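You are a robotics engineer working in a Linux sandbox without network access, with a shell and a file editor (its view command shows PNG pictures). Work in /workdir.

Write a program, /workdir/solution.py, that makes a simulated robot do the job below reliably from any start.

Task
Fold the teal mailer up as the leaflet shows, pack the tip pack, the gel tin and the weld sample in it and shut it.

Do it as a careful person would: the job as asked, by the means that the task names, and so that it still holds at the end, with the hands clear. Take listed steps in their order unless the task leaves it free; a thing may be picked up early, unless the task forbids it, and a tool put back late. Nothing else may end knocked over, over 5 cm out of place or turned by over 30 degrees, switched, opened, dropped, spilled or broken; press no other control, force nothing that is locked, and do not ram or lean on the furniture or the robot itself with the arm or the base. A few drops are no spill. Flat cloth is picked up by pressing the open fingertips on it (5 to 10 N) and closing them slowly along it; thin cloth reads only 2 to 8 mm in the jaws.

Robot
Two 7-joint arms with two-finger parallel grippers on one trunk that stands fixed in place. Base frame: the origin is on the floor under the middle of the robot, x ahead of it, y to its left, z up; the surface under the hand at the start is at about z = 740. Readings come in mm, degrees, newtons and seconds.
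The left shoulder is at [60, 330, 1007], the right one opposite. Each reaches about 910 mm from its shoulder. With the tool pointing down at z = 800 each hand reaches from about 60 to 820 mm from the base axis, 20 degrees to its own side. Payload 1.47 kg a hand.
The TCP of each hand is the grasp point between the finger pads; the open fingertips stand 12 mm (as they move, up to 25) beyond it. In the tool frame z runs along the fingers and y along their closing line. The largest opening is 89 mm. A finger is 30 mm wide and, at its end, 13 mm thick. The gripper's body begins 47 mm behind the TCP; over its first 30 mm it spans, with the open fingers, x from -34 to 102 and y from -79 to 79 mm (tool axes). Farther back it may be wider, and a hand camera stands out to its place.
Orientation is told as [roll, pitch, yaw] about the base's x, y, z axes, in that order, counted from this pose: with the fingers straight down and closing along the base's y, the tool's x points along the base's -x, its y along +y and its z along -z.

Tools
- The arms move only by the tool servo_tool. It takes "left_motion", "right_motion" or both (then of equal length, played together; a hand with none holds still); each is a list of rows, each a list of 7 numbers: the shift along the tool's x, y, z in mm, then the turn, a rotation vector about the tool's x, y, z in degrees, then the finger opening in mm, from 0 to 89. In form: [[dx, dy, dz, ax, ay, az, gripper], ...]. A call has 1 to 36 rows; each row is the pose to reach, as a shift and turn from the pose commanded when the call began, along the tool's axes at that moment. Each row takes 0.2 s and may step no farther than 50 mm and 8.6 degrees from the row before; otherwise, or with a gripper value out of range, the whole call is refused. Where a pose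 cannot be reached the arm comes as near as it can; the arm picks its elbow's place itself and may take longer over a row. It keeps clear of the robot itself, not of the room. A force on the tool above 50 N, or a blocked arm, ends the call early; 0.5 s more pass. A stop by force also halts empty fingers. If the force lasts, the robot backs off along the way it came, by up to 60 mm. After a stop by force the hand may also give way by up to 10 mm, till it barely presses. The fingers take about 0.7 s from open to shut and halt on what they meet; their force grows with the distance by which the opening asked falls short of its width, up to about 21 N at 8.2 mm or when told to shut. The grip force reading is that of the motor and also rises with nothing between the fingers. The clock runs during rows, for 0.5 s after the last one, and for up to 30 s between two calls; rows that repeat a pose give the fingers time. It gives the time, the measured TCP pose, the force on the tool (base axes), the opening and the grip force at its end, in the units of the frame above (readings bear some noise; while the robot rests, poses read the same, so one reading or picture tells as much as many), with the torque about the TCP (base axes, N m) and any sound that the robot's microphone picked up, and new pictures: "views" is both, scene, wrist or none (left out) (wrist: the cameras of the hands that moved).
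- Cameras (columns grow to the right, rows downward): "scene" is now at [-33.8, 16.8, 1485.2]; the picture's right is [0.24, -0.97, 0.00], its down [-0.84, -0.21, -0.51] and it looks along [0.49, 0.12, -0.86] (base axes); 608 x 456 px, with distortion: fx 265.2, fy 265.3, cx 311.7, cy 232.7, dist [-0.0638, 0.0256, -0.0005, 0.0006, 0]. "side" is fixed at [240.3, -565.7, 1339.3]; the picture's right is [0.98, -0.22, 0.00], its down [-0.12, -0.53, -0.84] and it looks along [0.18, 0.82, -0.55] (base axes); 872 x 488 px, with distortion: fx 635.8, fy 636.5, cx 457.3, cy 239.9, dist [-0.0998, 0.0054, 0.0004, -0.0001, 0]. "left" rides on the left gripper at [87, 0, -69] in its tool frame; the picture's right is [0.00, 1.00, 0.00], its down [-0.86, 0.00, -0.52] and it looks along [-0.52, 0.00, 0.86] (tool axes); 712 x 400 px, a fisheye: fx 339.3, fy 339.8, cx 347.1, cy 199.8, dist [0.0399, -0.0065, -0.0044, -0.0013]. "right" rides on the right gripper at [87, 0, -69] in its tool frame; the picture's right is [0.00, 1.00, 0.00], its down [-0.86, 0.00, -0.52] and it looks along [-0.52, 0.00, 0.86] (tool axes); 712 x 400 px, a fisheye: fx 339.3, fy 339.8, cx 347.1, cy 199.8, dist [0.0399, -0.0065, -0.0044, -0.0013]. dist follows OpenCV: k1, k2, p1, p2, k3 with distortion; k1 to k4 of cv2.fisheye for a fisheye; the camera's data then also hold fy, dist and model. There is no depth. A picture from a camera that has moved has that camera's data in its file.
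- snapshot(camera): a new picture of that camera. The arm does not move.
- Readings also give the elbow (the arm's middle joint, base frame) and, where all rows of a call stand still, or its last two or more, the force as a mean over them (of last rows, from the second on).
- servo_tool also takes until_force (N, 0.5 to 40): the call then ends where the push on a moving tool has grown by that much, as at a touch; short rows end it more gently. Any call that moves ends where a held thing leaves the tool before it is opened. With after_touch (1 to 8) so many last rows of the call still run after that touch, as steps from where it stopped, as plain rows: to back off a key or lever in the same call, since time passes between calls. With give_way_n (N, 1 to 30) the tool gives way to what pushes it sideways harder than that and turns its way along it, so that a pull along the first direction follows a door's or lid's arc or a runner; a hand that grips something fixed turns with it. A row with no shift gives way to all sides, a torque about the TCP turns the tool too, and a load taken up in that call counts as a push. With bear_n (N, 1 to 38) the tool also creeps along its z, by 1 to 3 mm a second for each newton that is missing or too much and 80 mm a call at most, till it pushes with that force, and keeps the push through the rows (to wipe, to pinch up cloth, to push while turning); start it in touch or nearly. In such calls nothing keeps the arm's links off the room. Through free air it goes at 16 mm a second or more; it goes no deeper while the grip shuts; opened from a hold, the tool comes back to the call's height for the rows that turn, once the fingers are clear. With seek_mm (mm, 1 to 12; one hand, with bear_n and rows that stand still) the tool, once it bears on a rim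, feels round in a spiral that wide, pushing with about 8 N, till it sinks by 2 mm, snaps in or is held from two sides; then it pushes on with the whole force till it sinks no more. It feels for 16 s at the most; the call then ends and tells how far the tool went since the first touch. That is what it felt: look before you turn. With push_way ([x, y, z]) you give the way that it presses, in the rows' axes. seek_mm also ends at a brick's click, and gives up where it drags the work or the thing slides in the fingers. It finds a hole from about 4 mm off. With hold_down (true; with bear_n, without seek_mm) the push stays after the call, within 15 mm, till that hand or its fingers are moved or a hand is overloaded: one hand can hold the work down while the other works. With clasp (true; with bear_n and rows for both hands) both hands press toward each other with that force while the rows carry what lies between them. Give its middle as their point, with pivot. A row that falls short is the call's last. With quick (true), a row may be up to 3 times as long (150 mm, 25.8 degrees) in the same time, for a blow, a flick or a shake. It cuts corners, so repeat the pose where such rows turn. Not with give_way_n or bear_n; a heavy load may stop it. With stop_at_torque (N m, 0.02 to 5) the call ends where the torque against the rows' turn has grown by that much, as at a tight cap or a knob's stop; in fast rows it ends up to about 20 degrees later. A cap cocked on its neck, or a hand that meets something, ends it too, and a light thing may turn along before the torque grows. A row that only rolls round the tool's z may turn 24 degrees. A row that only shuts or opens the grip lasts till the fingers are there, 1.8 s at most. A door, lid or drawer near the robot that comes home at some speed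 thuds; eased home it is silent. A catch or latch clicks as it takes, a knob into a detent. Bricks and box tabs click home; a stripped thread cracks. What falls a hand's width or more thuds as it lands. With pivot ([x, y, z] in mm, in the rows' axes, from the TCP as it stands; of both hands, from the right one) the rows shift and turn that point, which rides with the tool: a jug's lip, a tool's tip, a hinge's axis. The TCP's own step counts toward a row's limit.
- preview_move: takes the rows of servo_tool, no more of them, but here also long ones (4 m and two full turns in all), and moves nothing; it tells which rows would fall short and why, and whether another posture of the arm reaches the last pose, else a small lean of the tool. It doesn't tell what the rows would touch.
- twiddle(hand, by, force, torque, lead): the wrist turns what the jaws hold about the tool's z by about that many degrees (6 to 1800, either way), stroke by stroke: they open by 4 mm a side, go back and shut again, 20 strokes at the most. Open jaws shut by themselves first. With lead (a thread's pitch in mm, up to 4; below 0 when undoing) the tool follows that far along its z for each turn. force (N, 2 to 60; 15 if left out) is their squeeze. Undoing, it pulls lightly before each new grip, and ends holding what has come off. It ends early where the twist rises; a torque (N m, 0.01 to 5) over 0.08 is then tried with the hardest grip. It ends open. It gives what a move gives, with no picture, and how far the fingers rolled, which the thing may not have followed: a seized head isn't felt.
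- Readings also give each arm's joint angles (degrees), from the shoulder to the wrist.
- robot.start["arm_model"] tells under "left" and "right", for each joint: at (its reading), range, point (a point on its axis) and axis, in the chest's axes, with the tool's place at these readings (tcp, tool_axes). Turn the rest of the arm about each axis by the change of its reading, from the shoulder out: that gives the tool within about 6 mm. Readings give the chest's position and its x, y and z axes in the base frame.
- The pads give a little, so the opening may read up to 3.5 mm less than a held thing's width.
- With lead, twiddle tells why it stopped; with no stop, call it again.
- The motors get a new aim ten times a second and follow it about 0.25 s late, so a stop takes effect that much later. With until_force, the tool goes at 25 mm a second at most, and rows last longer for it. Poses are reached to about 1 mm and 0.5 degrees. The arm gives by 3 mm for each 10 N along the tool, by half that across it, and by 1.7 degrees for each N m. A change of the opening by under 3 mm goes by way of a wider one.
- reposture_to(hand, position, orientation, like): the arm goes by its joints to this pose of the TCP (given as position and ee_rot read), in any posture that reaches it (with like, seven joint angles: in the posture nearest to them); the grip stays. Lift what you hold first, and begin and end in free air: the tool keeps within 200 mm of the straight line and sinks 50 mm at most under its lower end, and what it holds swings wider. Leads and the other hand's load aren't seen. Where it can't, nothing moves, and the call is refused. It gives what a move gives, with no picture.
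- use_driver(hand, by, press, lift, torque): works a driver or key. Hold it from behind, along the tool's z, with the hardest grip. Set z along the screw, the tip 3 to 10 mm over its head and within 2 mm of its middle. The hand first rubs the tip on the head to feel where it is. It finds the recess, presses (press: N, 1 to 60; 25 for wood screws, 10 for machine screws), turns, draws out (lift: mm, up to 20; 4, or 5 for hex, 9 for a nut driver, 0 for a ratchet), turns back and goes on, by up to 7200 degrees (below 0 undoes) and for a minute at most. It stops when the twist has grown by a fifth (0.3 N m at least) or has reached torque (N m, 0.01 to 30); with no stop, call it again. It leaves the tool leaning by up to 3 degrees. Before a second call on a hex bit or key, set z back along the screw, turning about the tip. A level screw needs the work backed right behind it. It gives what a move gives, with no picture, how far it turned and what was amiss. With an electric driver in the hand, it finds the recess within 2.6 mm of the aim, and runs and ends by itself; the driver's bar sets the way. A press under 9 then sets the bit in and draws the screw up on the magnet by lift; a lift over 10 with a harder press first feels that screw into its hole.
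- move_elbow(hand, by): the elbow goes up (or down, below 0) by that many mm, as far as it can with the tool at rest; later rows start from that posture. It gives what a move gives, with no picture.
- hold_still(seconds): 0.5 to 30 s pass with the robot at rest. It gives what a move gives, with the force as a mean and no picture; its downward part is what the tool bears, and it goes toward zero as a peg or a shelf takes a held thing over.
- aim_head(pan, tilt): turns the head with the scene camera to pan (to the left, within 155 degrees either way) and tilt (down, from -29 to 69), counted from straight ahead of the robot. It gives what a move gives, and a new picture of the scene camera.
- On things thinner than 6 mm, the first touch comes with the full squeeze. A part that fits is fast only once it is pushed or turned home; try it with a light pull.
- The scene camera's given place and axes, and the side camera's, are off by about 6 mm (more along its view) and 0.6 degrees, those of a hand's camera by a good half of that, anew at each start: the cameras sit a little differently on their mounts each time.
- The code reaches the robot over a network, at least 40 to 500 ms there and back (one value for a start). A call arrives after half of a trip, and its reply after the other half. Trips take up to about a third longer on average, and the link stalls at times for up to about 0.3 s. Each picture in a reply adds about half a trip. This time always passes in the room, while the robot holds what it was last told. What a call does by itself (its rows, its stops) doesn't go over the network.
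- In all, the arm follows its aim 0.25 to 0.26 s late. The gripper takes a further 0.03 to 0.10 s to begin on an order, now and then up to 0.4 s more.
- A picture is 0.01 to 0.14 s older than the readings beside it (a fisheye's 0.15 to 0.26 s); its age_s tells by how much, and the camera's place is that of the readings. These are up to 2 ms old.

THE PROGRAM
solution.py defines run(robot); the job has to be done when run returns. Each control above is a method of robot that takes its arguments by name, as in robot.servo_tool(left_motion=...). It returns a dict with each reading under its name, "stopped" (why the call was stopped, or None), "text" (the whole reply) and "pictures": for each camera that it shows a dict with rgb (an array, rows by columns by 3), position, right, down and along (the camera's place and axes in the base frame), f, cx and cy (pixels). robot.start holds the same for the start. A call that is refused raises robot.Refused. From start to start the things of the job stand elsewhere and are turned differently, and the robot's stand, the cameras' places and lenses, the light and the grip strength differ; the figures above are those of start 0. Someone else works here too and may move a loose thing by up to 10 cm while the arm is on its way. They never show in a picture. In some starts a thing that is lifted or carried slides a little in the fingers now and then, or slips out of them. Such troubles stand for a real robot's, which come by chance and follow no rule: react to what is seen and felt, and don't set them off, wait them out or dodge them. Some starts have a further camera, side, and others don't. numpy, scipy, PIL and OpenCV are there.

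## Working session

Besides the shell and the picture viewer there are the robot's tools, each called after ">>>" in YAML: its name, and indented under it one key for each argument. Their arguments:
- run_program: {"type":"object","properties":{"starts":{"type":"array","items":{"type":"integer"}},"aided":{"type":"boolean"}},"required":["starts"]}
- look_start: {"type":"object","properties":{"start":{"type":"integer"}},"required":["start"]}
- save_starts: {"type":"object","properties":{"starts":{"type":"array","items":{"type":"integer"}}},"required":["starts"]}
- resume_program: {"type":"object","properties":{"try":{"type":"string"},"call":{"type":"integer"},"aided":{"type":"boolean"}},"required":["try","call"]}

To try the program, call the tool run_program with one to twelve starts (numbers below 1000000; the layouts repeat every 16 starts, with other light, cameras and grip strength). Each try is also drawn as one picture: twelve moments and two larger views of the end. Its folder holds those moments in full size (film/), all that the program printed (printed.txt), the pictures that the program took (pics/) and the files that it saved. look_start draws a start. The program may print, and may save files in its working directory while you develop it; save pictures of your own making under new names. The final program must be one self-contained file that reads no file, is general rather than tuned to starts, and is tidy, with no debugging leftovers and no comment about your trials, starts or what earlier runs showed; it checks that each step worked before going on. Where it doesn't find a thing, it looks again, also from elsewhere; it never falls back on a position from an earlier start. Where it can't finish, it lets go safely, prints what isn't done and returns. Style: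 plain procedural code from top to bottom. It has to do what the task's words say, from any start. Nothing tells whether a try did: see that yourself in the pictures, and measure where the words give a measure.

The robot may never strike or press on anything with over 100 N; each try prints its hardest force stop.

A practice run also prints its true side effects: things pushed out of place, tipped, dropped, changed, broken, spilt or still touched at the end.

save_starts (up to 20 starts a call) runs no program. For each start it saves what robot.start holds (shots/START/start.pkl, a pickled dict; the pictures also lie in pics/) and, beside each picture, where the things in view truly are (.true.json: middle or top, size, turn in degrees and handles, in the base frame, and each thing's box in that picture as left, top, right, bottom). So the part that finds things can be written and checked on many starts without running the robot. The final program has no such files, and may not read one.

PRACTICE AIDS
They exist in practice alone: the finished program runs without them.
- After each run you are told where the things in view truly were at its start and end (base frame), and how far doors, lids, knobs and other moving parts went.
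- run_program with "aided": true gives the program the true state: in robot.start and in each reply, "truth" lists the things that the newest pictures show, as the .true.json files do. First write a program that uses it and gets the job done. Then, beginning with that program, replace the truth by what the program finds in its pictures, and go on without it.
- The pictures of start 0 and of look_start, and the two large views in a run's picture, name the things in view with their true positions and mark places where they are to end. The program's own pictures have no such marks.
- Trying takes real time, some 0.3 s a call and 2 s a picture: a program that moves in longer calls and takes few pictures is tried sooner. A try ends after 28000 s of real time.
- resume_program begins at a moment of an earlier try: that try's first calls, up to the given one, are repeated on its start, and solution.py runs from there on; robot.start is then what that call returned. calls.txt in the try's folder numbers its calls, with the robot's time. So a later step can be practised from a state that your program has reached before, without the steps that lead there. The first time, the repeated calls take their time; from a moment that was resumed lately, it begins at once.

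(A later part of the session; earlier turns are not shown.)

```bash
cd /workdir && cat src/c_arms.py src/d_survey.py
```

```text
# ---------------------------------------------------------------- arms

Pose = namedtuple('Pose', 'tcp axes opening')
FINGERS_DOWN = np.diag([-1., 1., -1.])


def note(reply):
    now['reply'] = reply
    now['clicks'] += len(re.findall('heard.*click', reply['text']))
    return reply


def wait(seconds):
    note(now['robot'].hold_still(seconds=seconds))


def measured(hand):
    turned = Rotation.from_euler('xyz', now['reply'][hand + '_ee_rot'], degrees=True).as_matrix()
    return Pose(np.array(now['reply'][hand + '_position']), turned @ FINGERS_DOWN, now[hand].opening)


def force_on(hand):
    """The force on the tool in the mailer's axes."""
    return box_axes().T @ now['reply'][hand + '_contact_force']


def gap(hand):
    return now['reply'][hand + '_grip_width']


def turn_between(a, b):
    return Rotation.from_matrix(a.axes.T @ b.axes).as_rotvec(degrees=True)


def play(ways, step=40., spin=8., **options):
    """Take the hands through their lists of poses together, in rows of at most step mm and spin degrees."""
    rows = {hand: [now[hand]] for hand in ways}
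    for goals in zip(*ways.values()):
        legs = [(rows[hand][-1], goal) for hand, goal in zip(ways, goals)]
        count = max(max(np.linalg.norm(b.tcp - a.tcp) / step, np.linalg.norm(turn_between(a, b)) / spin) for a, b in legs)
        count = max(1, int(np.ceil(count - 1e-6)))
        for hand, (a, b) in zip(ways, legs):
            for t in np.arange(1, count + 1) / count:
                turned = Rotation.from_rotvec(t * turn_between(a, b), degrees=True).as_matrix()
                rows[hand].append(Pose(a.tcp + t * (b.tcp - a.tcp), a.axes @ turned, a.opening + t * (b.opening - a.opening)))
    for first in range(1, len(rows[hand]), 36):
        parts = {hand: rows[hand][first:first + 36] for hand in ways}
        motions = {hand + '_motion': [[*(now[hand].axes.T @ (row.tcp - now[hand].tcp)).tolist(),
                                       *turn_between(now[hand], row).tolist(), float(np.clip(row.opening, 0, 89))]
                                      for row in part] for hand, part in parts.items()}
        reply = note(now['robot'].servo_tool(**motions, **options))
        stop, short = reply['stopped'], 'out of reach' in reply['text']
        for hand, part in parts.items():
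            now[hand] = part[-1]
            if stop or short:
                now[hand] = measured(hand)
                miss = np.linalg.norm(now[hand].tcp - part[-1].tcp) + np.linalg.norm(turn_between(now[hand], part[-1]))
                if not stop and miss > 12:
                    raise OutOfReach(f'the {hand} hand cannot reach its place')
        if stop and 'held thing' in stop:
            row = int(re.search(r'row (\d+)', stop).group(1))
            return play({hand: rows[hand][min(first + row, len(rows[hand]) - 1):] for hand in ways}, 48, 8.4, **options)
        if stop:
            require('as much as was asked' in stop, stop)
            return True
    return False


def move(hand, *poses, **options):
    """Move one hand through the poses; tells whether an `until_force` touch ended the move."""
    return play({hand: poses}, **options)


def grip(hand, *openings):
    move(hand, *(now[hand]._replace(opening=opening) for opening in openings))


def shifted(pose, shift, opening=None):
    """The pose moved along the mailer's axes."""
    return Pose(pose.tcp + box_axes() @ shift, pose.axes, pose.opening if opening is None else opening)


def nudge(hand, *shifts, **options):
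    return move(hand, *(shifted(now[hand], shift) for shift in shifts), **options)


def settle(hand):
    """Take out what the arm misses of its commanded place."""
    goal = now[hand].tcp
    for _ in range(3):
        miss = goal - measured(hand).tcp
        if np.linalg.norm(miss) < 0.6:
            break
        move(hand, now[hand]._replace(tcp=now[hand].tcp + miss))


def bear(hand, force, tolerance=2.):
    """Lower or raise the hand till it presses down with this force."""
    stiffness = 3.5
    for _ in range(5):
        before = force_on(hand)[2]
        if abs(force - before) < tolerance:
            break
        sink = np.clip((force - before) / stiffness, -5, 4)
        nudge(hand, (0, 0, -sink))
        if min(before, force_on(hand)[2]) > 2 and abs(sink) > 0.8:
            stiffness = np.clip((force_on(hand)[2] - before) / sink, 1.2, 6)


def shoulder(hand):
    return np.array([60., -330. * SIDE[hand], 1007.])


def upright(heading):
    """Fingers down, with the camera's side toward this bearing."""
    return turn(UP, heading + 180) @ FINGERS_DOWN


def tilt_to(fingers):
    """The shortest turn from straight down to this direction."""
    axis = np.cross(-UP, fingers) + [1e-12, 0, 0]
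    return turn(axis, np.degrees(np.arctan2(np.linalg.norm(axis), -fingers[2])))


def headings(hand, pose):
    """Bearings of the wrist from the shoulder and of the camera's side, at most half a turn apart."""
    arm = bearing(pose.tcp - 247 * pose.axes[:, 2] - shoulder(hand))
    return arm, arm + wrap(bearing(tilt_to(pose.axes[:, 2]).T @ pose.axes[:, 0]) - arm)


def raised(pose, height):
    return pose._replace(tcp=np.maximum(pose.tcp, [-np.inf, -np.inf, now['bench'] + height]))


def travel(hand, goal, over=0.):
    """Go up to a height over the bench, across and down, turning the way that the wrist allows."""
    a, b = raised(now[hand], over), raised(goal, over)
    first, last = headings(hand, a)[1], headings(hand, b)[1]
    way = []
    for t in np.linspace(0, 1, int(abs(last - first) // 45) + 2)[1:-1]:
        axes = tilt_to((1 - t) * a.axes[:, 2] + t * b.axes[:, 2]) @ upright(first + t * (last - first))
        way.append(Pose(a.tcp + t * (b.tcp - a.tcp), axes, a.opening + t * (b.opening - a.opening)))
    move(hand, a, *way, b, goal)


def arm_at(hand, joints):
    """The TCP, the tool's axes and the joints' places at these joint angles."""
    start = now['robot'].start
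    model, axes, origin, places = now['arms'][hand], np.transpose(start['chest axes']), np.array(start['chest position']), []
    for axis, point, reading, angle in zip(model['axis'], model['point'], model['at'], joints):
        places.append(origin + axes @ point)
        axes = axes @ turn(axis, angle - reading)
        origin = places[-1] - axes @ point
    return origin + axes @ model['tcp'], axes @ np.transpose(model['tool_axes']), places


def joints_for(hand, pose, elbow):
    """Joint angles that reach the pose with the elbow up and swung outward by `elbow` degrees.

    The shoulder can take each posture in two ways; the right arm gets the one that lets it stretch out.
    """
    def misfit(joints):
        tcp, axes, places = arm_at(hand, joints)
        reach, upper_arm = places[5] - places[0], places[3] - places[0]
        side = np.cross(UP, reach)
        swing = np.degrees(np.arctan2(upper_arm @ side, upper_arm @ np.cross(reach, side) / np.linalg.norm(reach)))
        return np.r_[tcp - pose.tcp, 3 * turn_between(pose, Pose(tcp, axes, 0)), 0.1 * (swing + SIDE[hand] * elbow)]

    arm, camera = headings(hand, pose)
    low, high = np.transpose(now['arms'][hand]['range'])
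    guess = np.clip([SIDE[hand] * arm, 15, 0, 120, 0, 45, SIDE[hand] * (arm - camera)], low + 3, high - 3)
    joints = least_squares(misfit, guess, bounds=(low + 2, high - 2), max_nfev=40).x
    twin = np.r_[wrap(joints[0] + 180), -joints[1], wrap(joints[2] + 180), joints[3:]]
    if hand == 'right':
        return joints if joints[1] > 0 else twin
    return min(joints, twin, key=lambda option: max(abs(option[0]), abs(option[2])))


def hover(hand, goal, over=290., elbow=None):
    """Rise, swing the arm into a good posture above the goal and come down to it."""
    elbow = {'left': 5, 'right': 25}[hand] if elbow is None else elbow
    start, above = raised(now[hand], over), raised(goal, over)
    try:
        move(hand, start, start._replace(opening=goal.opening))
    except OutOfReach:
        nearer = start.tcp + 100 * turn(UP, bearing(shoulder(hand) - start.tcp))[:, 0]
        move(hand, Pose(nearer, start.axes, goal.opening))
    try:
        note(now['robot'].reposture_to(
            hand=hand, position=above.tcp.tolist(), like=joints_for(hand, above, elbow).tolist(),
            orientation=Rotation.from_matrix(above.axes @ FINGERS_DOWN).as_euler('xyz', degrees=True).tolist()))
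        now[hand] = measured(hand)
        require(not now['reply']['stopped'], now['reply']['stopped'])
    except now['robot'].Refused:
        pass
    travel(hand, goal, over)


def park(*hands):
    """Put the hands high up at their own sides, with their cameras looking across the bench."""
    for hand in hands:
        place = np.array([400., 130. - 330. * SIDE[hand], now['bench'] + 340])
        if np.linalg.norm(now[hand].tcp - place) > 5:
            hover(hand, Pose(place, upright(-90 * SIDE[hand]), 89), elbow=20)


# ---------------------------------------------------------------- poses in the mailer's frame

def box_axes():
    return turn(UP, now['mailer']['yaw'])


def to_base(point):
    return np.array([now['mailer']['x'], now['mailer']['y'], now['bench']]) + box_axes() @ point


def to_box(point):
    return box_axes().T @ (point - to_base((0, 0, 0)))


def leaning(toward_u, toward_v, camera):
    """Tool axes with the wrist leaning by these angles and the camera on the given side."""
    z = -np.array([np.tan(np.radians(toward_u)), np.tan(np.radians(toward_v)), 1])
    z /= np.linalg.norm(z)
    y = np.cross(z, camera)
    y /= np.linalg.norm(y)
    return box_axes() @ np.column_stack([np.cross(y, z), y, z])


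def tip_reach(opening):
    """How far the fingertips stand beyond the TCP."""
    return np.sqrt(55 ** 2 - (opening / 2 - 8.1) ** 2) - 29.7


def tips_at(point, axes, opening=0., offset=(0, 0, 0)):
    """The pose that puts the middle of the fingertips, or a place offset from it in tool axes, at the point."""
    return Pose(to_base(point) - axes @ np.add(offset, [0, 0, tip_reach(opening)]), axes, opening)


def pad_at(point, axes, opening, side, along=0.):
    """The pose that puts the pad's end of the finger on the given side at the point."""
    return tips_at(point, axes, opening, (along, np.sign(axes[:, 1] @ box_axes() @ side) * opening / 2, 0))


def push_at(point, axes, way):
    """The pose in which the shut fingertips, pushing along `way`, touch a panel whose middle plane is at the point."""
    x, y, _ = abs(axes.T @ box_axes() @ way)
    return tips_at(point - np.multiply(way, 15 * x + 7 * y + CARD / 2), axes)


def face(hinge, flat, angle, radius):
    """A point on the outer face of a panel that is folded up by the angle."""
    return polar(polar(hinge, flat, angle, radius), flat, angle - 90, CARD / 2)


# ---------------------------------------------------------------- survey and placing

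CELL = 3.
CELLS = np.stack(np.meshgrid(np.arange(120., 900, CELL), np.arange(-480., 780, CELL), [0.]), -1)[:, :, 0]
MID_BENCH = (abs(CELLS[..., 0] - 450) < 200) & (abs(CELLS[..., 1] - 100) < 380)
BLANK_MIDDLE = np.array([0., 30., 0.])


def take_views(*cameras):
    wait(0.5)
    return [view_of(camera, now['robot'].snapshot(camera=camera)['pictures'][camera]) for camera in cameras]


def from_above(view, layer, height=0.):
    """A layer of the view, laid onto the grid of cells at this height over the bench."""
    return sample(view[layer], project(view, CELLS + (now['bench'] + height) * UP))


def find_blank(views):
    """The flat blank's state, searched for around the largest teal patch on the bench."""
    teal = np.uint8(sum(from_above(view, 'teal') for view in views) > 0.7)
    count, labels, stats, _ = cv2.connectedComponentsWithStats(cv2.erode(teal, np.ones((9, 9))))
    require(count > 1, 'the mailer is not to be seen')
    x, y, _ = CELLS[labels == 1 + stats[1:, cv2.CC_STAT_AREA].argmax()].mean(0)
    state = search_pose(views, dict.fromkeys(PANELS, 0.) | {'x': x, 'y': y, 'yaw': 0.}, 100, 180)
    return refine(views, state, POSE, (16, 10, 6))


def feel_bench():
    """Measure the bench's height by touching the blank."""
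    middle = to_base(BLANK_MIDDLE)
    hover('left', Pose(middle + 70 * UP, upright(0), 0))
    require(nudge('left', (0, 0, -90), step=2.5, until_force=4), 'the bench is not to be felt')
    now['bench'] = measured('left').tcp[2] - tip_reach(0) - CARD
    nudge('left', (0, 0, 60))


def survey():
    """Find the blank, and learn from it how the cameras sit on their mounts."""
    views = take_views('scene', *HANDS)
    now['mailer'] = find_blank(views)
    feel_bench()
    for hand, s in SIDE.items():
        for heading, place in ((0, (20, -60 * s, 130)), (0, (70, -110 * s, 250)), (100 * s, (0, -80 * s, 250))):
            hover(hand, Pose(to_base(BLANK_MIDDLE) + place, turn((1, 0, 0), 20 * s) @ upright(heading), 89))
            views += take_views(hand)
        park(hand)
    now['mailer'] = refine(views, now['mailer'], POSE, (16, 10, 6, 4, 3), ('scene', *HANDS))


def colours(view, height=0.):
    """For each cell, its warmth (0 for grey), brightness and redness, all of which are 1 on bare wood."""
    rgb = from_above(view, 'smooth', height) + 6
    colour, redness = np.log(rgb[..., [0, 2]] / rgb[..., [1]]), rgb[..., 0] - rgb[..., 1]
    bare = MID_BENCH & (from_above(view, 'teal', height) < -0.3)
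    require(bare.any(), 'the bench is not to be seen')
    wood = np.median(colour[bare], 0)
    return colour @ wood / (wood @ wood), rgb[..., 1] / np.median(rgb[bare, 1]), redness / np.median(redness[bare])


def choose_work_place():
    """The blank's pose that suits both arms and leaves room around it on the bench."""
    view = take_views('scene')[0]
    free = cv2.medianBlur(np.uint8((abs(colours(view)[0] - 1) < 0.4) | (from_above(view, 'teal') > 0.3)), 7)
    room = CELL * (cv2.distanceTransform(free, cv2.DIST_L2, 5) - cv2.distanceTransform(1 - free, cv2.DIST_L2, 5))
    needed = np.vstack([EDGE_PLACE, [(u, v, 0) for u in (-270, -240, 240) for v in (-40, 0, 40)]])

    def cost(place):
        points = needed @ turn(UP, place['yaw']).T + [place['x'], place['y'], 0]
        clearance = sample(room, ((points - CELLS[0, 0]) / CELL)[None, :, :2]).min()
        left, right = (np.hypot(*([place['x'], place['y']] - shoulder(hand)[:2])) for hand in HANDS)
        strain = max(0, 325 - left) + max(0, right - 695)
        return 5 * max(0, 22 - clearance) + 3 * strain + np.hypot(place['x'] - 380, place['y'] - 245)

    return min(({'x': x, 'y': y, 'yaw': bearing([x, y, 0] - shoulder('left')) - 92}
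                for x in np.arange(350., 460, 5) for y in np.arange(180., 300, 5)), key=cost)


def drag_pose(hand, shift, angle, height):
    spun = turn(UP, angle)
    axes = spun @ turn((1, 0, 0), 12 * SIDE[hand]) @ upright(0)
    tips = to_base(BLANK_MIDDLE) + shift + spun @ [0, -100 * SIDE[hand], CARD + 1.3 + height]
    return Pose(tips - tip_reach(0) * axes[:, 2], axes, 0)


def drag(shift, angle):
    """Slide and turn the flat blank under the fingertips of both hands, which it follows with some lag."""
    def at(hand, t, height):
        return drag_pose(hand, shift * (1.3 * t - 0.15), angle * 1.4 * (t - 0.5), height)

    play({hand: [at(hand, 0, 40)] for hand in HANDS})
    play({hand: [at(hand, 0, 3)] for hand in HANDS}, step=10)
    play({hand: [at(hand, 0, 0)] for hand in HANDS}, step=3)
    for t in (0, 1 / 3, 2 / 3):
        for hand in HANDS:
            bear(hand, 6)
        goals = {hand: [at(hand, t + 1 / 3, (now[hand].tcp - at(hand, t, 0).tcp)[2])] for hand in HANDS}
        for _ in range(4):
            if not play(goals, step=2, spin=1.2, until_force=12):
                break
    play({hand: [shifted(now[hand], 20 * UP), shifted(now[hand], 150 * UP)] for hand in HANDS})
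    x, y, _ = to_base(BLANK_MIDDLE) + shift - turn(UP, angle) @ box_axes() @ BLANK_MIDDLE
    now['mailer'].update(x=x, y=y, yaw=wrap(now['mailer']['yaw'] + angle))


def place_blank():
    """Drag the blank to the work place. It is brought near before it is turned far."""
    goal = now['work place'] = choose_work_place()
    middle = [goal['x'], goal['y'], now['bench']] + turn(UP, goal['yaw']) @ BLANK_MIDDLE
    for hand in HANDS:
        hover(hand, drag_pose(hand, 0, 0, 150))
    for _ in range(20):
        locate(take_views(*HANDS))
        shift, angle = middle - to_base(BLANK_MIDDLE), wrap(goal['yaw'] - now['mailer']['yaw'])
        distance = np.linalg.norm(shift)
        if distance < 16 and abs(angle) < 5:
            return
        drag(shift * min(1, 70 / distance), np.clip(angle, -32, 32) if distance < 70 else 0)
    raise Failed('the blank does not follow the fingers')
```

```bash
cd /workdir && cat src/e_fold.py
```

```text
# ---------------------------------------------------------------- holding the mailer

def outward(hand):
    return np.array([SIDE[hand], 0., 0.])


def facing(hand):
    """A camera side toward the front that the hand's wrist can take."""
    return (-0.36, -1, 0) if hand == 'left' else FRONT


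def stands(fold, least, most=180):
    require(least <= now['mailer'][fold] <= most, f"the {fold} stands at {now['mailer'][fold]:.0f} degrees")


def press_on(hand, u, v, axes, opening=0., force=22.):
    """Hold the card down with the fingertips."""
    low = min((axes @ [x, y, 0])[2] for x in (-13, 13) for y in (-opening / 2 - 6, opening / 2 + 6))
    touch = tips_at((u, v, CARD - low), axes, opening)
    move(hand, shifted(touch, 100 * UP), shifted(touch, 70 * UP))
    require(not move(hand, shifted(touch, 6 * UP), step=5, until_force=6), 'something is under the holding hand')
    move(hand, shifted(touch, -3 * UP), step=3)
    bear(hand, force, 3)
    now['mailer']['base'] = 0


def flap_holder(hand, u=132):
    """Where and how the hand holds its own side flap down."""
    return u * SIDE[hand], -19, leaning(18 * SIDE[hand], 9, (SIDE[hand], 0.5, 0)), 40


def base_holder(hand):
    """Where and how the hand holds the base down between the walls."""
    return 54 * SIDE[hand], -10, leaning(12 * SIDE[hand], 0, facing(hand)), 0


def hover_to_hold(hand, u, v, axes, opening, height=150, **options):
    hover(hand, tips_at((u, v, height), axes, opening), **options)


def lift_off(hand, height=150):
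    opening = now[hand].opening + 8 * (now[hand].opening > 0)
    move(hand, now[hand]._replace(opening=opening), shifted(now[hand], height * UP, opening))


def wall_pinch(hand, lean, height, opening):
    return tips_at((89.7 * SIDE[hand], -29, height), leaning(0, lean, FRONT), opening)


def pinch_wall(hand, lean):
    """Hold the box by its finished side wall."""
    move(hand, wall_pinch(hand, lean, 85, 30))
    require(not move(hand, wall_pinch(hand, lean, 35, 30), step=5, until_force=6), 'a finger met the side wall')
    move(hand, wall_pinch(hand, lean, 35, 15), wall_pinch(hand, lean, 35, 0))
    grip(hand, 0)
    require(6 < gap(hand) < 15, f'the {hand} wall is not in the fingers')
    bear(hand, 5)


def leave_wall(hand):
    grip(hand, 15, 30, 30)
    nudge(hand, 45 * UP, (100 * SIDE[hand], -20, 100))


def catch_edge(hand, edge, away, axes, opening, force):
    """Set the outer finger on the bench beside a free edge and press its pad on that edge.

    Returns the place that the pad is commanded to.
    """
    move(hand, pad_at(edge + 8 * away + 50 * UP, axes, opening, away))
    require(not move(hand, pad_at(edge + 8 * away + 4 * UP, axes, opening, away), step=5, until_force=6),
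            'something lies beside the edge')
    settle(hand)
    nudge(hand, -4 * UP, step=2)
    bear(hand, 3, 1.2)
    for inward in (4, 4, 3, 2, 2, 2, 2, 2, 2):
        nudge(hand, -inward * away - np.clip(1 - force_on(hand)[2] / 4, -0.3, 1) * UP, step=2)
        if force_on(hand) @ away > force:
            return to_box(now[hand].tcp - pad_at((0, 0, 0), axes, opening, away).tcp + to_base((0, 0, 0)))
    raise Failed('the edge is not to be felt')


# ---------------------------------------------------------------- front wall, back wall and ears

def set_crease(hand):
    """Keep a wall pressed far over for a while, which lessens its spring-back."""
    for _ in range(2):
        bear(hand, 14, 1.5)
        wait(3)


def raise_front():
    """Tip the base up about the back crease to get hold of the front wall, then lay it down at the work place."""
    camera, back_hinge = (-1, 0, 0), np.array([45, 51.5, 0])
    axes, holder = leaning(0, -6, camera), (45, 80, leaning(-30, 15, -FRONT), 0)
    hover('right', pad_at((45, -118, 130), axes, 50, FRONT))
    hover_to_hold('left', *holder, elbow=35)
    look()
    if now['mailer']['front wall'] > 35:
        return
    press_on('left', *holder, 20)
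    if now['mailer']['back wall'] < 7:
        pad = catch_edge('right', back_hinge + 161 * FRONT, FRONT, axes, 50, 7)
        radius = (pad - back_hinge) @ FRONT
        move('right', *(pad_at(polar(pad - radius * FRONT, FRONT, angle, radius), axes, 50, FRONT) for angle in range(2, 51, 2)))
        nudge('right', (0, -30, 10))

    axes, back_hinge = leaning(0, 0, camera), back_hinge + [0, 1.5, 0]
    move('right', *(pad_at((45, -119, z), axes, 89, FRONT) for z in (120, 18)))
    move('right', *(pad_at(polar(back_hinge, FRONT, angle, 158) - 22 * UP, axes, 89, FRONT) for angle in range(15, 55, 3)))
    crease = polar(back_hinge, FRONT, 48, 103)
    move('right', tips_at(crease + [0, -1, 12], axes, 60), *(tips_at(crease + 6 * UP, axes, g) for g in (20, 0, 0, 0)), step=8)
    require(1.2 < gap('right') < 12, 'the front wall is not in the fingers')
    nudge('left', 120 * UP, (-80, 0, 160))
    now['mailer'].update({'front wall': 44, 'back wall': 19}, **now['work place'])
    move('right', *(tips_at((45, -66, z), leaning(0, 0, camera)) for z in (25, 5)), step=8, spin=2)
    grip('right', 15, 50, 50)
    nudge('right', (0, -10, 70), (0, -20, 130))
    look('base', 'front wall', 'back wall')
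    stands('front wall', 30)


def fold_front():
    """Push the front wall far past upright, so that it springs back to upright."""
    hinge, holder = (60, -51.5, CARD / 2), (-54, 33, leaning(0, 20, -FRONT), 40)

    def push(angle):
        axes = leaning(0, np.interp(angle, [60, 120], [0, -10]), (-1, 0, 0))
        return tips_at(face(hinge, FRONT, angle, 46) + np.interp(angle, [40, 90], [18, 9]) * FRONT, axes)

    hover_to_hold('left', *holder, elbow=35)
    hover('right', shifted(push(45), (0, -15, 95)))
    look('base', 'front wall', 'back wall')
    press_on('left', *holder)
    look('front wall')
    first = now['mailer']['front wall'] - 3
    move('right', *(shifted(push(first), (0, -18, z)) for z in (50, -4)))
    move('right', *(push(angle) for angle in np.linspace(first, 156, 12)))
    set_crease('right')
    move('right', *(push(angle) for angle in range(150, 59, -10)))
    nudge('right', (0, -15, 100))
    lift_off('left')
    now['mailer'].update({'front wall': 86, 'left front ear': -16, 'right front ear': -16})
    look('base', 'front wall', 'back wall')
    stands('front wall', 74)


def fold_back():
    """Raise the lid with the back wall, then slide down and push the wall far past upright."""
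    hinge, flat = (30, 51.5, CARD / 2), -FRONT

    def push(place, angle):
        axes = leaning(-10, np.interp(angle, [30, 90], [0, 25]), (-1, 0, 0))
        return tips_at(np.maximum(place + 9 * flat, [-np.inf, -np.inf, 4]), axes)

    def under_edge(angle):
        return push(polar(hinge, flat, angle, 205) - UP * (25 * np.sin(np.radians(angle)) + max(0, 60 - angle) / 4), angle)

    def on_face(*places):
        return [push(face(hinge, flat, angle, radius), angle + 30 * (radius < 100)) for angle, radius in places]

    hover_to_hold('right', *flap_holder('right', 183))
    hover('left', raised(shifted(under_edge(20), 20 * flat), 280))
    look('base', 'back wall')
    press_on('right', *flap_holder('right', 183))
    look('back wall', 'lid')
    first = min(now['mailer']['back wall'], 60)
    move('left', raised(shifted(under_edge(first), 20 * flat), 200), shifted(under_edge(first), 20 * flat))
    move('left', *(under_edge(angle) for angle in np.linspace(first, 65, 10)))
    move('left', *on_face(*((angle, np.interp(angle, [70, 100], [178, 160])) for angle in range(70, 131, 5))))
    move('left', *on_face((120, 160), (110, 160), (105, 160)))
    move('left', *on_face((103, 85)), step=20)
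    move('left', *on_face(*((angle, 85) for angle in range(105, 141, 5)), (141, 70), (143, 55), (148, 50), (150, 50)))
    set_crease('left')
    move('left', *on_face((140, 50), (130, 50), *((angle, 55) for angle in range(120, 79, -10)), (70, 65)))
    nudge('left', (0, 40, 200))
    lift_off('right')
    now['mailer'].update({'back wall': 86, 'left back ear': -7, 'right back ear': -7})
    look('back wall', 'lid')
    stands('back wall', 74)


def push_ear(hand, end, first, last, height, axes_at):
    """Sweep an ear inward about its upright crease. `end` is -1 at the front and 1 at the back."""
    s = SIDE[hand]

    def push(angle):
        cos, sin = np.cos(np.radians(angle)), np.sin(np.radians(angle))
        radius = np.interp(angle, [40, 85, 95, 125], [42, 31, 31, 40])
        return push_at((s * (90 + radius * cos), end * (52.5 - radius * sin), height), axes_at(angle), (-s * sin, -end * cos, 0))

    travel(hand, shifted(push(first), (20 * s, 0, 30)), 100)
    move(hand, *(push(angle) for angle in np.linspace(first, last, int(last - first) // 10 + 1)))
    wait(2)
    move(hand, *(push(angle) for angle in np.linspace(last, min(last, 95), 6)))
    nudge(hand, (25 * s, 0, 0), (60 * s, -10, 60), (60 * s, -10, 100))


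def fold_ears(hand):
    """Turn both ears of the hand's side inward while the other hand holds the base."""
    s, mailer = SIDE[hand], now['mailer']
    back, front = f'{hand} back ear', f'{hand} front ear'
    under_wing, behind = leaning(38 * s, 0, outward(hand)), leaning(25 * s, -21, facing(hand))
    hover_to_hold(OTHER[hand], *base_holder(OTHER[hand]), 170)
    hover(hand, tips_at((165 * s, 70, 100), under_wing))
    look(back, front)
    press_on(OTHER[hand], *base_holder(OTHER[hand]))
    if now['mailer'][back] < 25:
        push_ear(hand, 1, -30, 80, 22, lambda angle: under_wing)
        now['mailer'][back] = 42
    hover(hand, tips_at((170 * s, 0, 120), behind), elbow=35 if hand == 'right' else 0)
    look(back)
    if now['mailer'][back] < 76:
        push_ear(hand, 1, min(now['mailer'][back] - 25, 30), 148, 18, lambda angle: behind)
    if now['mailer'][front] < 76:
        push_ear(hand, -1, min(now['mailer'][front] - 22, 30), 148, 16,
                 lambda angle: leaning(s * np.interp(angle, [20, 90], [30, 15]), 0, facing(hand)))
    lift_off(OTHER[hand], 170)
    now['mailer'].update({back: 85, front: 85})
    look(back, front, 'front wall', 'back wall')
    stands(back, 68)
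    stands(front, 70)


def square_walls():
    """Push the front and back walls upright again, so that the ears lie low for the side walls."""
    front, back = leaning(-15, 0, facing('left')), leaning(-10, 0, facing('left'))
    hover_to_hold('right', *flap_holder('right', 183))
    hover('left', push_at((-60, -75, 130), front, -FRONT))
    look()
    press_on('right', *flap_holder('right', 183))
    move('left', push_at((-60, -75, 90), front, -FRONT), push_at((-60, -72, 42), front, -FRONT))
    move('left', push_at((-60, -47, 42), front, -FRONT), step=8)
    wait(2)
    move('left', push_at((-60, -70, 42), front, -FRONT), step=8)
    behind = on_panel('lid', 0, 260)[1] + 30
    move('left', shifted(now['left'], 100 * UP),
         *(push_at((-40, v, z), back, FRONT) for v, z in ((-60, 250), (behind, 250), (behind, 195))))
    move('left', push_at((-40, 33, 195), back, FRONT), step=15)
    wait(2)
    move('left', push_at((-40, 95, 195), back, FRONT), step=15)
    move('left', push_at((-40, 95, 260), back, FRONT), push_at((-170, 0, 260), back, FRONT))
    lift_off('right')
    look('front wall', 'back wall', 'lid')
    stands('front wall', 76)
    stands('back wall', 78)


# ---------------------------------------------------------------- side walls

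def outer_pad(hand, u, z, lean, opening):
    return pad_at((u * SIDE[hand], -10, z), leaning(lean * SIDE[hand], 0, FRONT), opening, outward(hand))


def inner_pad(hand, u, z, lean, opening):
    return pad_at((u * SIDE[hand], -10, z), leaning(lean * SIDE[hand], 0, FRONT), opening, -outward(hand))


def raise_side(hand):
    """Curl the side flap's end off the bench, get hold of it and stand the outer wall up."""
    away = outward(hand)

    def on_arc(hinge, angle, radius):
        u, _, z = polar(hinge, (1, 0, 0), angle, radius)
        return u, z

    pad = catch_edge(hand, 215 * away + [0, -10, 0], away, leaning(6 * SIDE[hand], 0, FRONT), 40, 4.5)
    hinge, radius = (153.2, 0, pad[2]), abs(pad[0]) - 153.2
    move(hand, *(outer_pad(hand, *on_arc(hinge, angle, radius), 6 + angle / 6, 40) for angle in range(3, 67, 3)))
    wait(2)
    move(hand, *(outer_pad(hand, *on_arc(hinge, angle, radius + slack), lean, 40)
                 for angle, slack, lean in ((62, 8, 17), (45, 14, 18), (25, 14, 20))), outer_pad(hand, 222, 8, 20, 40), step=10)
    move(hand, *(outer_pad(hand, u, z, 20, 40) for u, z in ((203, 8), (192, 20), (182, 31), (172, 37), (166, 39))), step=8)
    move(hand, *(outer_pad(hand, 166, 39, 20, opening) for opening in (30, 20, 10, 0, 0, 0)))
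    require(1.2 < gap(hand) < 7, f'the {hand} flap is not in the fingers')

    def holding(angle):
        lean = np.interp(angle, [10, 90], [20, 5])
        return outer_pad(hand, *on_arc(polar((94.6, 0, CARD / 2), (1, 0, 0), angle, 58), 90 - lean, 33), lean, 0)

    move(hand, *(holding(angle) for angle in range(10, 96, 5)))
    wait(2)
    move(hand, *(holding(angle) for angle in range(90, 54, -5)))
    grip(hand, 16, 16)
    nudge(hand, 13 * away + 50 * UP, 55 * away + 50 * UP)
    now['mailer'].update({f'{hand} outer wall': 54, f'{hand} wall top': 13, f'{hand} inner wall': 3})


def bend_over(hand):
    """Push the side flap upright, tip its end over the ears and press the wall's top flat."""
    move(hand, *(inner_pad(hand, *place) for place in (
        (190, 125, 15, 10), (185, 76, 15, 10), (150, 74, 20, 30), (125, 78, 20, 40), (101, 80, 20, 50))), step=15)
    move(hand, *(inner_pad(hand, u, z, 20, 55) for u, z in ((91, 73), (86, 67), (84, 62))), step=3)
    bear(hand, 17)
    move(hand, *(inner_pad(hand, u, z, 20, 55) for u, z in ((82, 61), (70, 61), (55, 61))), step=4)


def lock_side(hand):
    """Pinch the inner wall against the outer one and stroke it down into its slot."""
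    axes = leaning(0, 0, FRONT)
    move(hand, *(outer_pad(hand, *place) for place in (
        (97, 45, 20, 47), (97, 39, 12, 43), (98, 35, 3, 38), (100, 30, -7, 31))), step=5, spin=3)
    move(hand, *(outer_pad(hand, 98, 29, -8, opening) for opening in (25, 19, 13, 7, 7)))
    move(hand, *[tips_at((90 * SIDE[hand], -10, 30), axes, 4)] * 2, spin=3)
    require(6 < gap(hand) < 16, f'the {hand} wall is not doubled in the fingers')
    height = measured(hand).tcp[2]
    for _ in range(10):
        if not now['clicks'] and force_on(hand)[2] < 32 and measured(hand).tcp[2] > height - 15:
            nudge(hand, -3 * UP, step=2)
    move(hand, *[measured(hand)._replace(opening=25)] * 2)
    move(hand, tips_at((90 * SIDE[hand], -10, 75), axes, 25))
    now['mailer'].update({f'{hand} outer wall': 90, f'{hand} wall top': 80, f'{hand} inner wall': 100})


def press_top(hand):
    """Press on the doubled wall, harder and harder till its tab clicks home."""
    move(hand, *[outer_pad(hand, 90, 75, 6, 0)] * 3)
    require(gap(hand) < 4 or now['clicks'], f'the {hand} wall has sprung open')
    move(hand, outer_pad(hand, 90, 63, 6, 0), step=5)
    bear(hand, 12)
    for force in (19, 26, 32):
        if not now['clicks']:
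            bear(hand, force)
    move(hand, outer_pad(hand, 90, 90, 6, 0), outer_pad(hand, 130, 140, 6, 60))


def fold_side(hand):
    """Fold one side wall. The other hand holds its own flap, or its wall once that is done."""
    other, outer, inner = OTHER[hand], f'{hand} outer wall', f'{hand} inner wall'
    if other in now['locked']:
        hover(other, wall_pinch(other, 0, 130, 30))
    else:
        hover_to_hold(other, *flap_holder(other))
    hover(hand, outer_pad(hand, 210, 140, 6, 40))
    look()
    if other in now['locked']:
        pinch_wall(other, 0)
    else:
        press_on(other, *flap_holder(other))
    look()
    if now['mailer'][outer] < 28:
        raise_side(hand)
        look(outer)
        stands(outer, 28)
    if now['mailer'][inner] < 45:
        bend_over(hand)
        lock_side(hand)
    elif now['mailer'][outer] < 80:
        move(hand, *(outer_pad(hand, u, z, 20, 60) for u, z in ((150, 110), (150, 32), (125, 38), (105, 45))), step=15)
        lock_side(hand)
    press_top(hand)
    if other in now['locked']:
        leave_wall(other)
    else:
        lift_off(other)
    look(outer)
    stands(outer, 75)
    require(now['clicks'], f'the tab of the {hand} wall did not click')
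    now['locked'].add(hand)
```

```bash
cd /workdir && cat src/f_pack.py src/g_run.py
```

```text
# ---------------------------------------------------------------- packing

# An item's face is what shows from above. `held` is its width in the fingers, `place` its u in the box;
# the wrist leans by `lean` there, to keep clear of the side wall.
Item = namedtuple('Item', 'length width face_height colour held grasp_height place lean')
ITEMS = {'tip pack': Item(70, 40, 17, 'white', 40, 3, -44, 12),
         'gel tin': Item(45, 45, 18, 'orange', 47, 3, 43, -12),
         'weld sample': Item(60, 36, 6, 'grey', 4, 7, -2, 4)}


def match_item(item, view, allowed):
    """The best score of the item's face, with bare bench around it, among the allowed cells; and its x, y and yaw."""
    warmth, brightness, redness = colours(view, item.face_height)
    teal = from_above(view, 'teal', item.face_height) > 0.6
    grey = np.clip((0.62 - warmth) / 0.15, 0, 1) * (brightness > 0.2) * ~teal
    face_map = np.float32({'orange': np.clip(2 * redness - 2.8, 0, 1), 'grey': grey,
                           'white': grey * ((brightness > 0.95) | (warmth < -0.5))}[item.colour])
    bare = np.float32((warmth > 0.62) & (warmth < 1.5) | teal)
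    offsets = CELL * np.stack(np.meshgrid(np.arange(-19, 20), np.arange(-19, 20), [0]), -1)[:, :, 0]
    best = (0, None)
    for yaw in np.arange(0., 180, 3 if item.length > item.width else 180):
        along, across, _ = np.moveaxis(abs(offsets @ turn(UP, yaw)), -1, 0)
        outside = np.maximum(along - item.length / 2, across - item.width / 2)
        if item.length == item.width:
            outside = np.hypot(along, across) - item.width / 2
        inside, ring = np.float32(np.clip([0.5 - outside / CELL, 2 - abs(outside - 11) / CELL], 0, 1))
        score = allowed * cv2.filter2D(face_map, -1, inside / inside.sum()) * cv2.filter2D(bare, -1, ring / ring.sum()) ** 2
        if score.max() > best[0]:
            best = (score.max(), np.r_[CELLS.reshape(-1, 3)[score.argmax(), :2], yaw])
    return best


def cells_near(place, distance):
    return np.linalg.norm(CELLS[..., :2] - place[:2], axis=-1) < distance


def find_item(name, cameras, near=None):
    """The item's x, y and yaw from the first of the cameras that shows it well."""
    allowed = (cells_near(shoulder('right'), 800) if near is None else cells_near(near, 130)) & ~cells_near(to_base((0, 0, 0)), 90)
    for camera in cameras:
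        score, found = match_item(ITEMS[name], take_views(camera)[0], allowed)
        if score > 0.45:
            return found
    raise Failed(f'the {name} is not to be seen')


def grasp_pose(name, found, height, opening):
    """The right hand over the item, closing across its width. It leans back if the item lies far out."""
    item, middle = ITEMS[name], np.array([*found[:2], now['bench']])
    reach = middle - shoulder('right')
    arm, lean = bearing(reach), np.clip((np.hypot(*reach[:2]) - 665) / 4.3, 0, 15)
    heading = arm + 90 if item.length == item.width else arm - 20 + (found[2] - arm + 20) % 180
    axes = turn(np.cross(reach, UP), lean) @ upright(heading)
    tips = middle + UP * (item.grasp_height + height + abs(axes[2, 0]) * 13 + abs(axes[2, 1]) * opening / 2)
    return Pose(tips - tip_reach(item.held) * axes[:, 2], axes, opening)


def holds(name):
    require(abs(gap('right') - ITEMS[name].held + 1) < 3.5, f'the {name} is not in the fingers')


def pick(name):
    opening = ITEMS[name].held + 26
    found = find_item(name, ('scene', 'right', 'left'))
    hover('right', grasp_pose(name, found, 110, opening), 180)
    for _ in range(4):
        before, found = found, find_item(name, ('right', 'scene'), found)
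        travel('right', grasp_pose(name, found, 70, opening))
        if np.hypot(*(found - before)[:2]) < 5:
            break
    move('right', grasp_pose(name, found, 30, opening))
    require(not move('right', grasp_pose(name, found, 0, opening), step=5, until_force=6), f'a finger met the {name}')
    grip('right', ITEMS[name].held, 0, 0)
    now['carrying'] = True
    holds(name)
    nudge('right', 85 * UP, step=20)
    holds(name)


def lay_in(name):
    """Lay the held item on the base. The hand comes in from the right, in front of the lid's wing."""
    item = ITEMS[name]

    def over_place(height, opening=0):
        lean, u = np.interp(height, [20, 45], [item.lean, 6]), item.place + min(height, 20) * np.tan(np.radians(item.lean))
        return tips_at((u, -1, CARD + item.grasp_height + height), leaning(lean, -4, FRONT), item.held)._replace(opening=opening)

    travel('right', tips_at((250, -10, 90), leaning(0, 0, FRONT)))
    holds(name)
    locate(take_views(*HANDS))
    travel('right', over_place(85))
    look()
    holds(name)
    lowest = 2 + 0.4 * abs(item.lean)
    move('right', *(over_place(height) for height in (45, 20, lowest)), step=5, spin=3, until_force=5)
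    holds(name)
    height = to_box(now['right'].tcp)[2] - to_box(over_place(lowest).tcp)[2] + lowest
    grip('right', item.held + 7, item.held + 7)
    now['carrying'] = False
    move('right', *(over_place(max(z, height), item.held + 7) for z in (20, 45, 100)), step=15)


def has_arrived(name):
    """Look into the box: whether more of the base is covered now, by about the item's size."""
    axes = leaning(10, -10, FRONT)
    travel('right', tips_at((0, -20, 130), axes, 89))
    view = take_views('right')[0]
    locate([view])
    floor = np.array([[to_base((u, v, 10)) for u in range(-76, 77, 2)] for v in range(-24, 43, 2)])
    covered = 4 * np.sum(sample(view['teal'], project(view, floor)) < 0.5)
    move('right', tips_at((250, -20, 130), axes, 89))
    arrived = covered - now['covered'] > 0.35 * ITEMS[name].length * ITEMS[name].width
    if arrived:
        now['covered'] = covered
    return arrived


def pack(name):
    if name in now['tried']:
        hover('right', tips_at((250, -20, 130), leaning(10, -10, FRONT), 89))
        if has_arrived(name):
            return
        park('right')
    pick(name)
    now['tried'].add(name)
    lay_in(name)
    require(has_arrived(name), f'the {name} is not in the box')


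# ---------------------------------------------------------------- shutting

def fold_wing(hand):
    """Sweep a wing of the standing lid round to the front and pinch it against the lid."""
    s, other, wing = SIDE[hand], OTHER[hand], f'{hand} lid wing'
    axes = leaning(45 * s, 0, outward(hand))

    def pad(u, v, opening=58):
        """The front pad at v from the lid."""
        return pad_at((s * u, on_panel('lid', 0, 158)[1] + 1 + v, 108), axes, opening, FRONT, -15)

    def push(angle):
        cos, sin = np.cos(np.radians(angle)), np.sin(np.radians(angle))
        radius, thickness = np.interp(angle, [60, 100], [42, 40]), np.interp(angle, [0, 45, 89, 91], [13, 7, 7, 0])
        return pad(82 + radius * cos + 1.4 * sin, thickness - radius * sin + 1.4 * cos)

    hover(other, shifted(wall_pinch(other, -12, 130, 30), 70 * outward(other) + 15 * FRONT))
    hover(hand, shifted(pad(152, 24), 40 * UP), 220)
    look('back wall', 'lid', wing)
    pinch_wall(other, -12)
    look('back wall', 'lid')
    move(hand, pad(152, 22), pad(124, 20))
    move(hand, *(push(angle) for angle in range(10, 121, 10)))
    move(hand, pad(54, -30, 45), pad(52, -22, 28), pad(52, -14, 16), pad(52, -12, 14), pad(52, -12, 14))
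    wait(2)
    move(hand, pad(52, -22, 30), pad(56, -34, 50), pad(70, -44, 62), pad(95, -44, 62), shifted(pad(150, -44, 62), 40 * UP), step=20)
    leave_wall(other)
    now['mailer'][wing] = 94
    look(wing, 'back wall', 'lid')
    stands(wing, 80)


TUCK = [116]
LID_HINGE = np.array([0, 53.5, 59.3])


def on_lid(u, slope, short=0.):
    """A point of the lid, `short` from the tuck flap's crease, with the lid open by `slope`."""
    return polar(LID_HINGE, FRONT, slope, 99.6 - short) + [u, 0, 0]


def back_stop(v, height=30):
    """The left hand's open fingers as a stop behind the back wall, their front at v."""
    axes = leaning(-28, 35, -FRONT)
    front = min((box_axes().T @ axes @ [x, y, 0])[1] for x in (-15, 15) for y in (-48, 48))
    return tips_at((-15, v - front, height), axes, 89)


def crease_tuck():
    """Take the tuck flap at its corner and bend it to the front."""
    slope = lid_slope() - 2

    def holding(bend, opening=0, back=0):
        axes = turn(box_axes()[:, 0], 90 - slope + bend) @ leaning(45, 0, (-1, 0, 0))
        pose = tips_at(polar(on_lid(42, slope), FRONT, slope - bend, 29), axes, opening)
        return pose._replace(tcp=pose.tcp - back * axes[:, 2])

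    first = now['mailer']['tuck flap']
    hover('right', holding(first, 40, 80))
    move('right', holding(first, 40), step=15)
    move('right', *(holding(first, opening) for opening in (15, 0, 0, 0)))
    require(1.2 < gap('right') < 7, 'the tuck flap is not in the fingers')
    move('right', *(holding(bend) for bend in np.linspace(first, 90, 19)))
    wait(2)
    move('right', *(holding(bend) for bend in (80, 70, 60, 52)), holding(52, 15), holding(52, 30), holding(52, 30), holding(52, 30, 80))
    now['mailer']['tuck flap'] = 50


def rolled(roll):
    return turn(box_axes()[:, 0], roll) @ leaning(15, 0, (-1, 0, 0))


def astride(slope, bend, roll, clear=CARD / 2):
    """The front finger on the tuck flap and the rear one on the lid, so that both angles are held."""
    front = polar(on_lid(15, slope), FRONT, slope - bend, np.interp(slope, [15, 60, 80], [21, 27, 31]))
    front = polar(front, FRONT, slope - bend + 90, clear)
    across, normal = polar(0, -FRONT, roll, 1), polar(0, FRONT, slope + 90, 1)
    if slope - bend > roll - 5:
        opening = (on_lid(15, slope) - front) @ across + 5
    else:
        opening = ((LID_HINGE - front) @ normal + CARD / 2) / (across @ normal)
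    return tips_at(front + across * opening / 2, rolled(roll), opening, (-15, 0, 0))


def rear_finger(slope, short, roll, opening):
    return pad_at(polar(on_lid(15, slope, short), FRONT, slope + 90, CARD / 2), rolled(roll), opening, -FRONT, -15)


def edge_finger(slope, bend):
    """The front finger's pad against the tuck flap's free edge."""
    return pad_at(polar(on_lid(15, slope), FRONT, slope - bend, 51) - 10 * UP, rolled(5), 89, FRONT, -15)


def lid_slope():
    return 180 - now['mailer']['back wall'] - now['mailer']['lid']


def bend_tuck_in(tuck):
    """Bring the lid to half open with its tuck flap bent well in, whether it stands or has sunk."""
    folds = ('back wall', 'lid', 'tuck flap')
    if lid_slope() > 72:
        hover('right', shifted(astride(89, 50, -5, 10), 60 * UP))
        look(*folds)
        stands('tuck flap', 35)
        move('right', astride(89, 50, -5, 10), step=15)
        move('right', *(astride(*stage) for stage in (
            (89, 55, -5), (86, 70, -5), (83, 82, -8), (80, 92, -10), (74, 100, -10), (66, 106, -7), (57, 110, -2))), step=8)
    else:
        hover('right', shifted(edge_finger(lid_slope(), now['mailer']['tuck flap']), (0, -15, 70)))
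        look(*folds)
        first = (lid_slope(), now['mailer']['tuck flap'])
        move('right', *(shifted(edge_finger(*first), (0, -15, z)) for z in (40, 0)), step=15)
        move('right', *(edge_finger(*stage) for stage in np.linspace(first, (46, tuck - 2), 8)), step=8)
    move('right', astride(46, tuck - 2, 5), step=8)


def shut_lid():
    """Crease the tuck flap, steer it in behind the front wall and press the lid down."""
    tuck = TUCK.pop(0) if TUCK else 118
    hover('right', tips_at((170, -20, 200), leaning(25, 0, FRONT), 89))
    hover('left', shifted(back_stop(110, 110), (-60, 0, 0)), 260, 45)
    look('back wall', 'lid', 'tuck flap')
    move('left', back_stop(95, 90), back_stop(70))
    move('left', back_stop(55), step=8)
    look('back wall', 'lid', 'tuck flap')
    if now['mailer']['tuck flap'] < 30 and lid_slope() > 72:
        crease_tuck()
    if lid_slope() > 18:
        bend_tuck_in(tuck)
        move('right', astride(35, tuck, 12), astride(26, tuck - 1, 18), astride(15, 106, 21), step=8)
        move('right', *(rear_finger(*stage) for stage in ((14, 32, 15, 38), (13, 32, 7, 48), (12, 31, 0, 58))), step=4)
    else:
        hover('right', shifted(rear_finger(11, 30, 0, 70), 30 * UP))
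    move('right', *(rear_finger(slope, short, 0, 70) for slope, short in ((11, 30), (6, 25), (2, 25))), step=4)
    bear('right', 8)
    wait(2)
    pressed_to = to_box(measured('right').tcp)[2] - tip_reach(70)
    nudge('right', 20 * UP, step=5)
    nudge('right', 120 * UP)
    nudge('left', (-10, 25, 20), (-100, 40, 120))
    now['mailer'].update({'back wall': 90, 'lid': 90, 'tuck flap': 88} if pressed_to < 65 else {'back wall': 90, 'lid': 50, 'tuck flap': 45})
    wait(3)
    look('lid')
    stands('lid', 78)
    require(pressed_to < 66, 'the lid does not go down')


# ---------------------------------------------------------------- the job

def let_go():
    """Set down what is carried, open the fingers a little and draw low hands back along their fingers."""
    for hand in HANDS:
        now[hand] = measured(hand)
        if hand == 'right' and now.pop('carrying', False) and gap(hand) > 2:
            nudge(hand, -(now[hand].tcp[2] - now['bench']) * UP, step=5, until_force=4)
        if now[hand].tcp[2] < now['bench'] + 280:
            grip(hand, *[min(89, gap(hand) + 12)] * 2)
            try:
                move(hand, now[hand]._replace(tcp=now[hand].tcp - 60 * now[hand].axes[:, 2]), step=15)
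            except Failed:
                pass


def achieve(step, *arguments):
    """Do a step from the parked hands. If it fails, let go, see how things stand and try again."""
    now['clicks'] = 0
    for attempts_left in (3, 2, 1, 0):
        try:
            park(*HANDS)
            return step(*arguments)
        except Failed as trouble:
            print(f'{step.__name__}: {trouble}')
            let_go()
            if not attempts_left:
                raise
            park(*HANDS)
            look_afresh()


def run(robot):
    now.update(robot=robot, reply=robot.start, clicks=0, bench=740., locked=set(), tried=set(), covered=0., arms=robot.start['arm_model'],
               mailer=dict.fromkeys(POSE, 0.), mount={camera: np.zeros(6) for camera in ('scene', *HANDS)})
    for hand in HANDS:
        now[hand] = Pose(None, None, min(89., gap(hand)))
        now[hand] = measured(hand)
    try:
        achieve(survey)
        achieve(place_blank)
        achieve(raise_front)
        achieve(fold_front)
        achieve(fold_back)
        achieve(fold_ears, 'right')
        achieve(fold_ears, 'left')
        achieve(square_walls)
        achieve(fold_side, 'left')
        achieve(fold_side, 'right')
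        for name in ITEMS:
            achieve(pack, name)
        achieve(fold_wing, 'right')
        achieve(fold_wing, 'left')
        achieve(shut_lid)
        park(*HANDS)
        print('The mailer is folded, packed and shut.')
    except Failed as trouble:
        print(f'Not done: {trouble}.')
```

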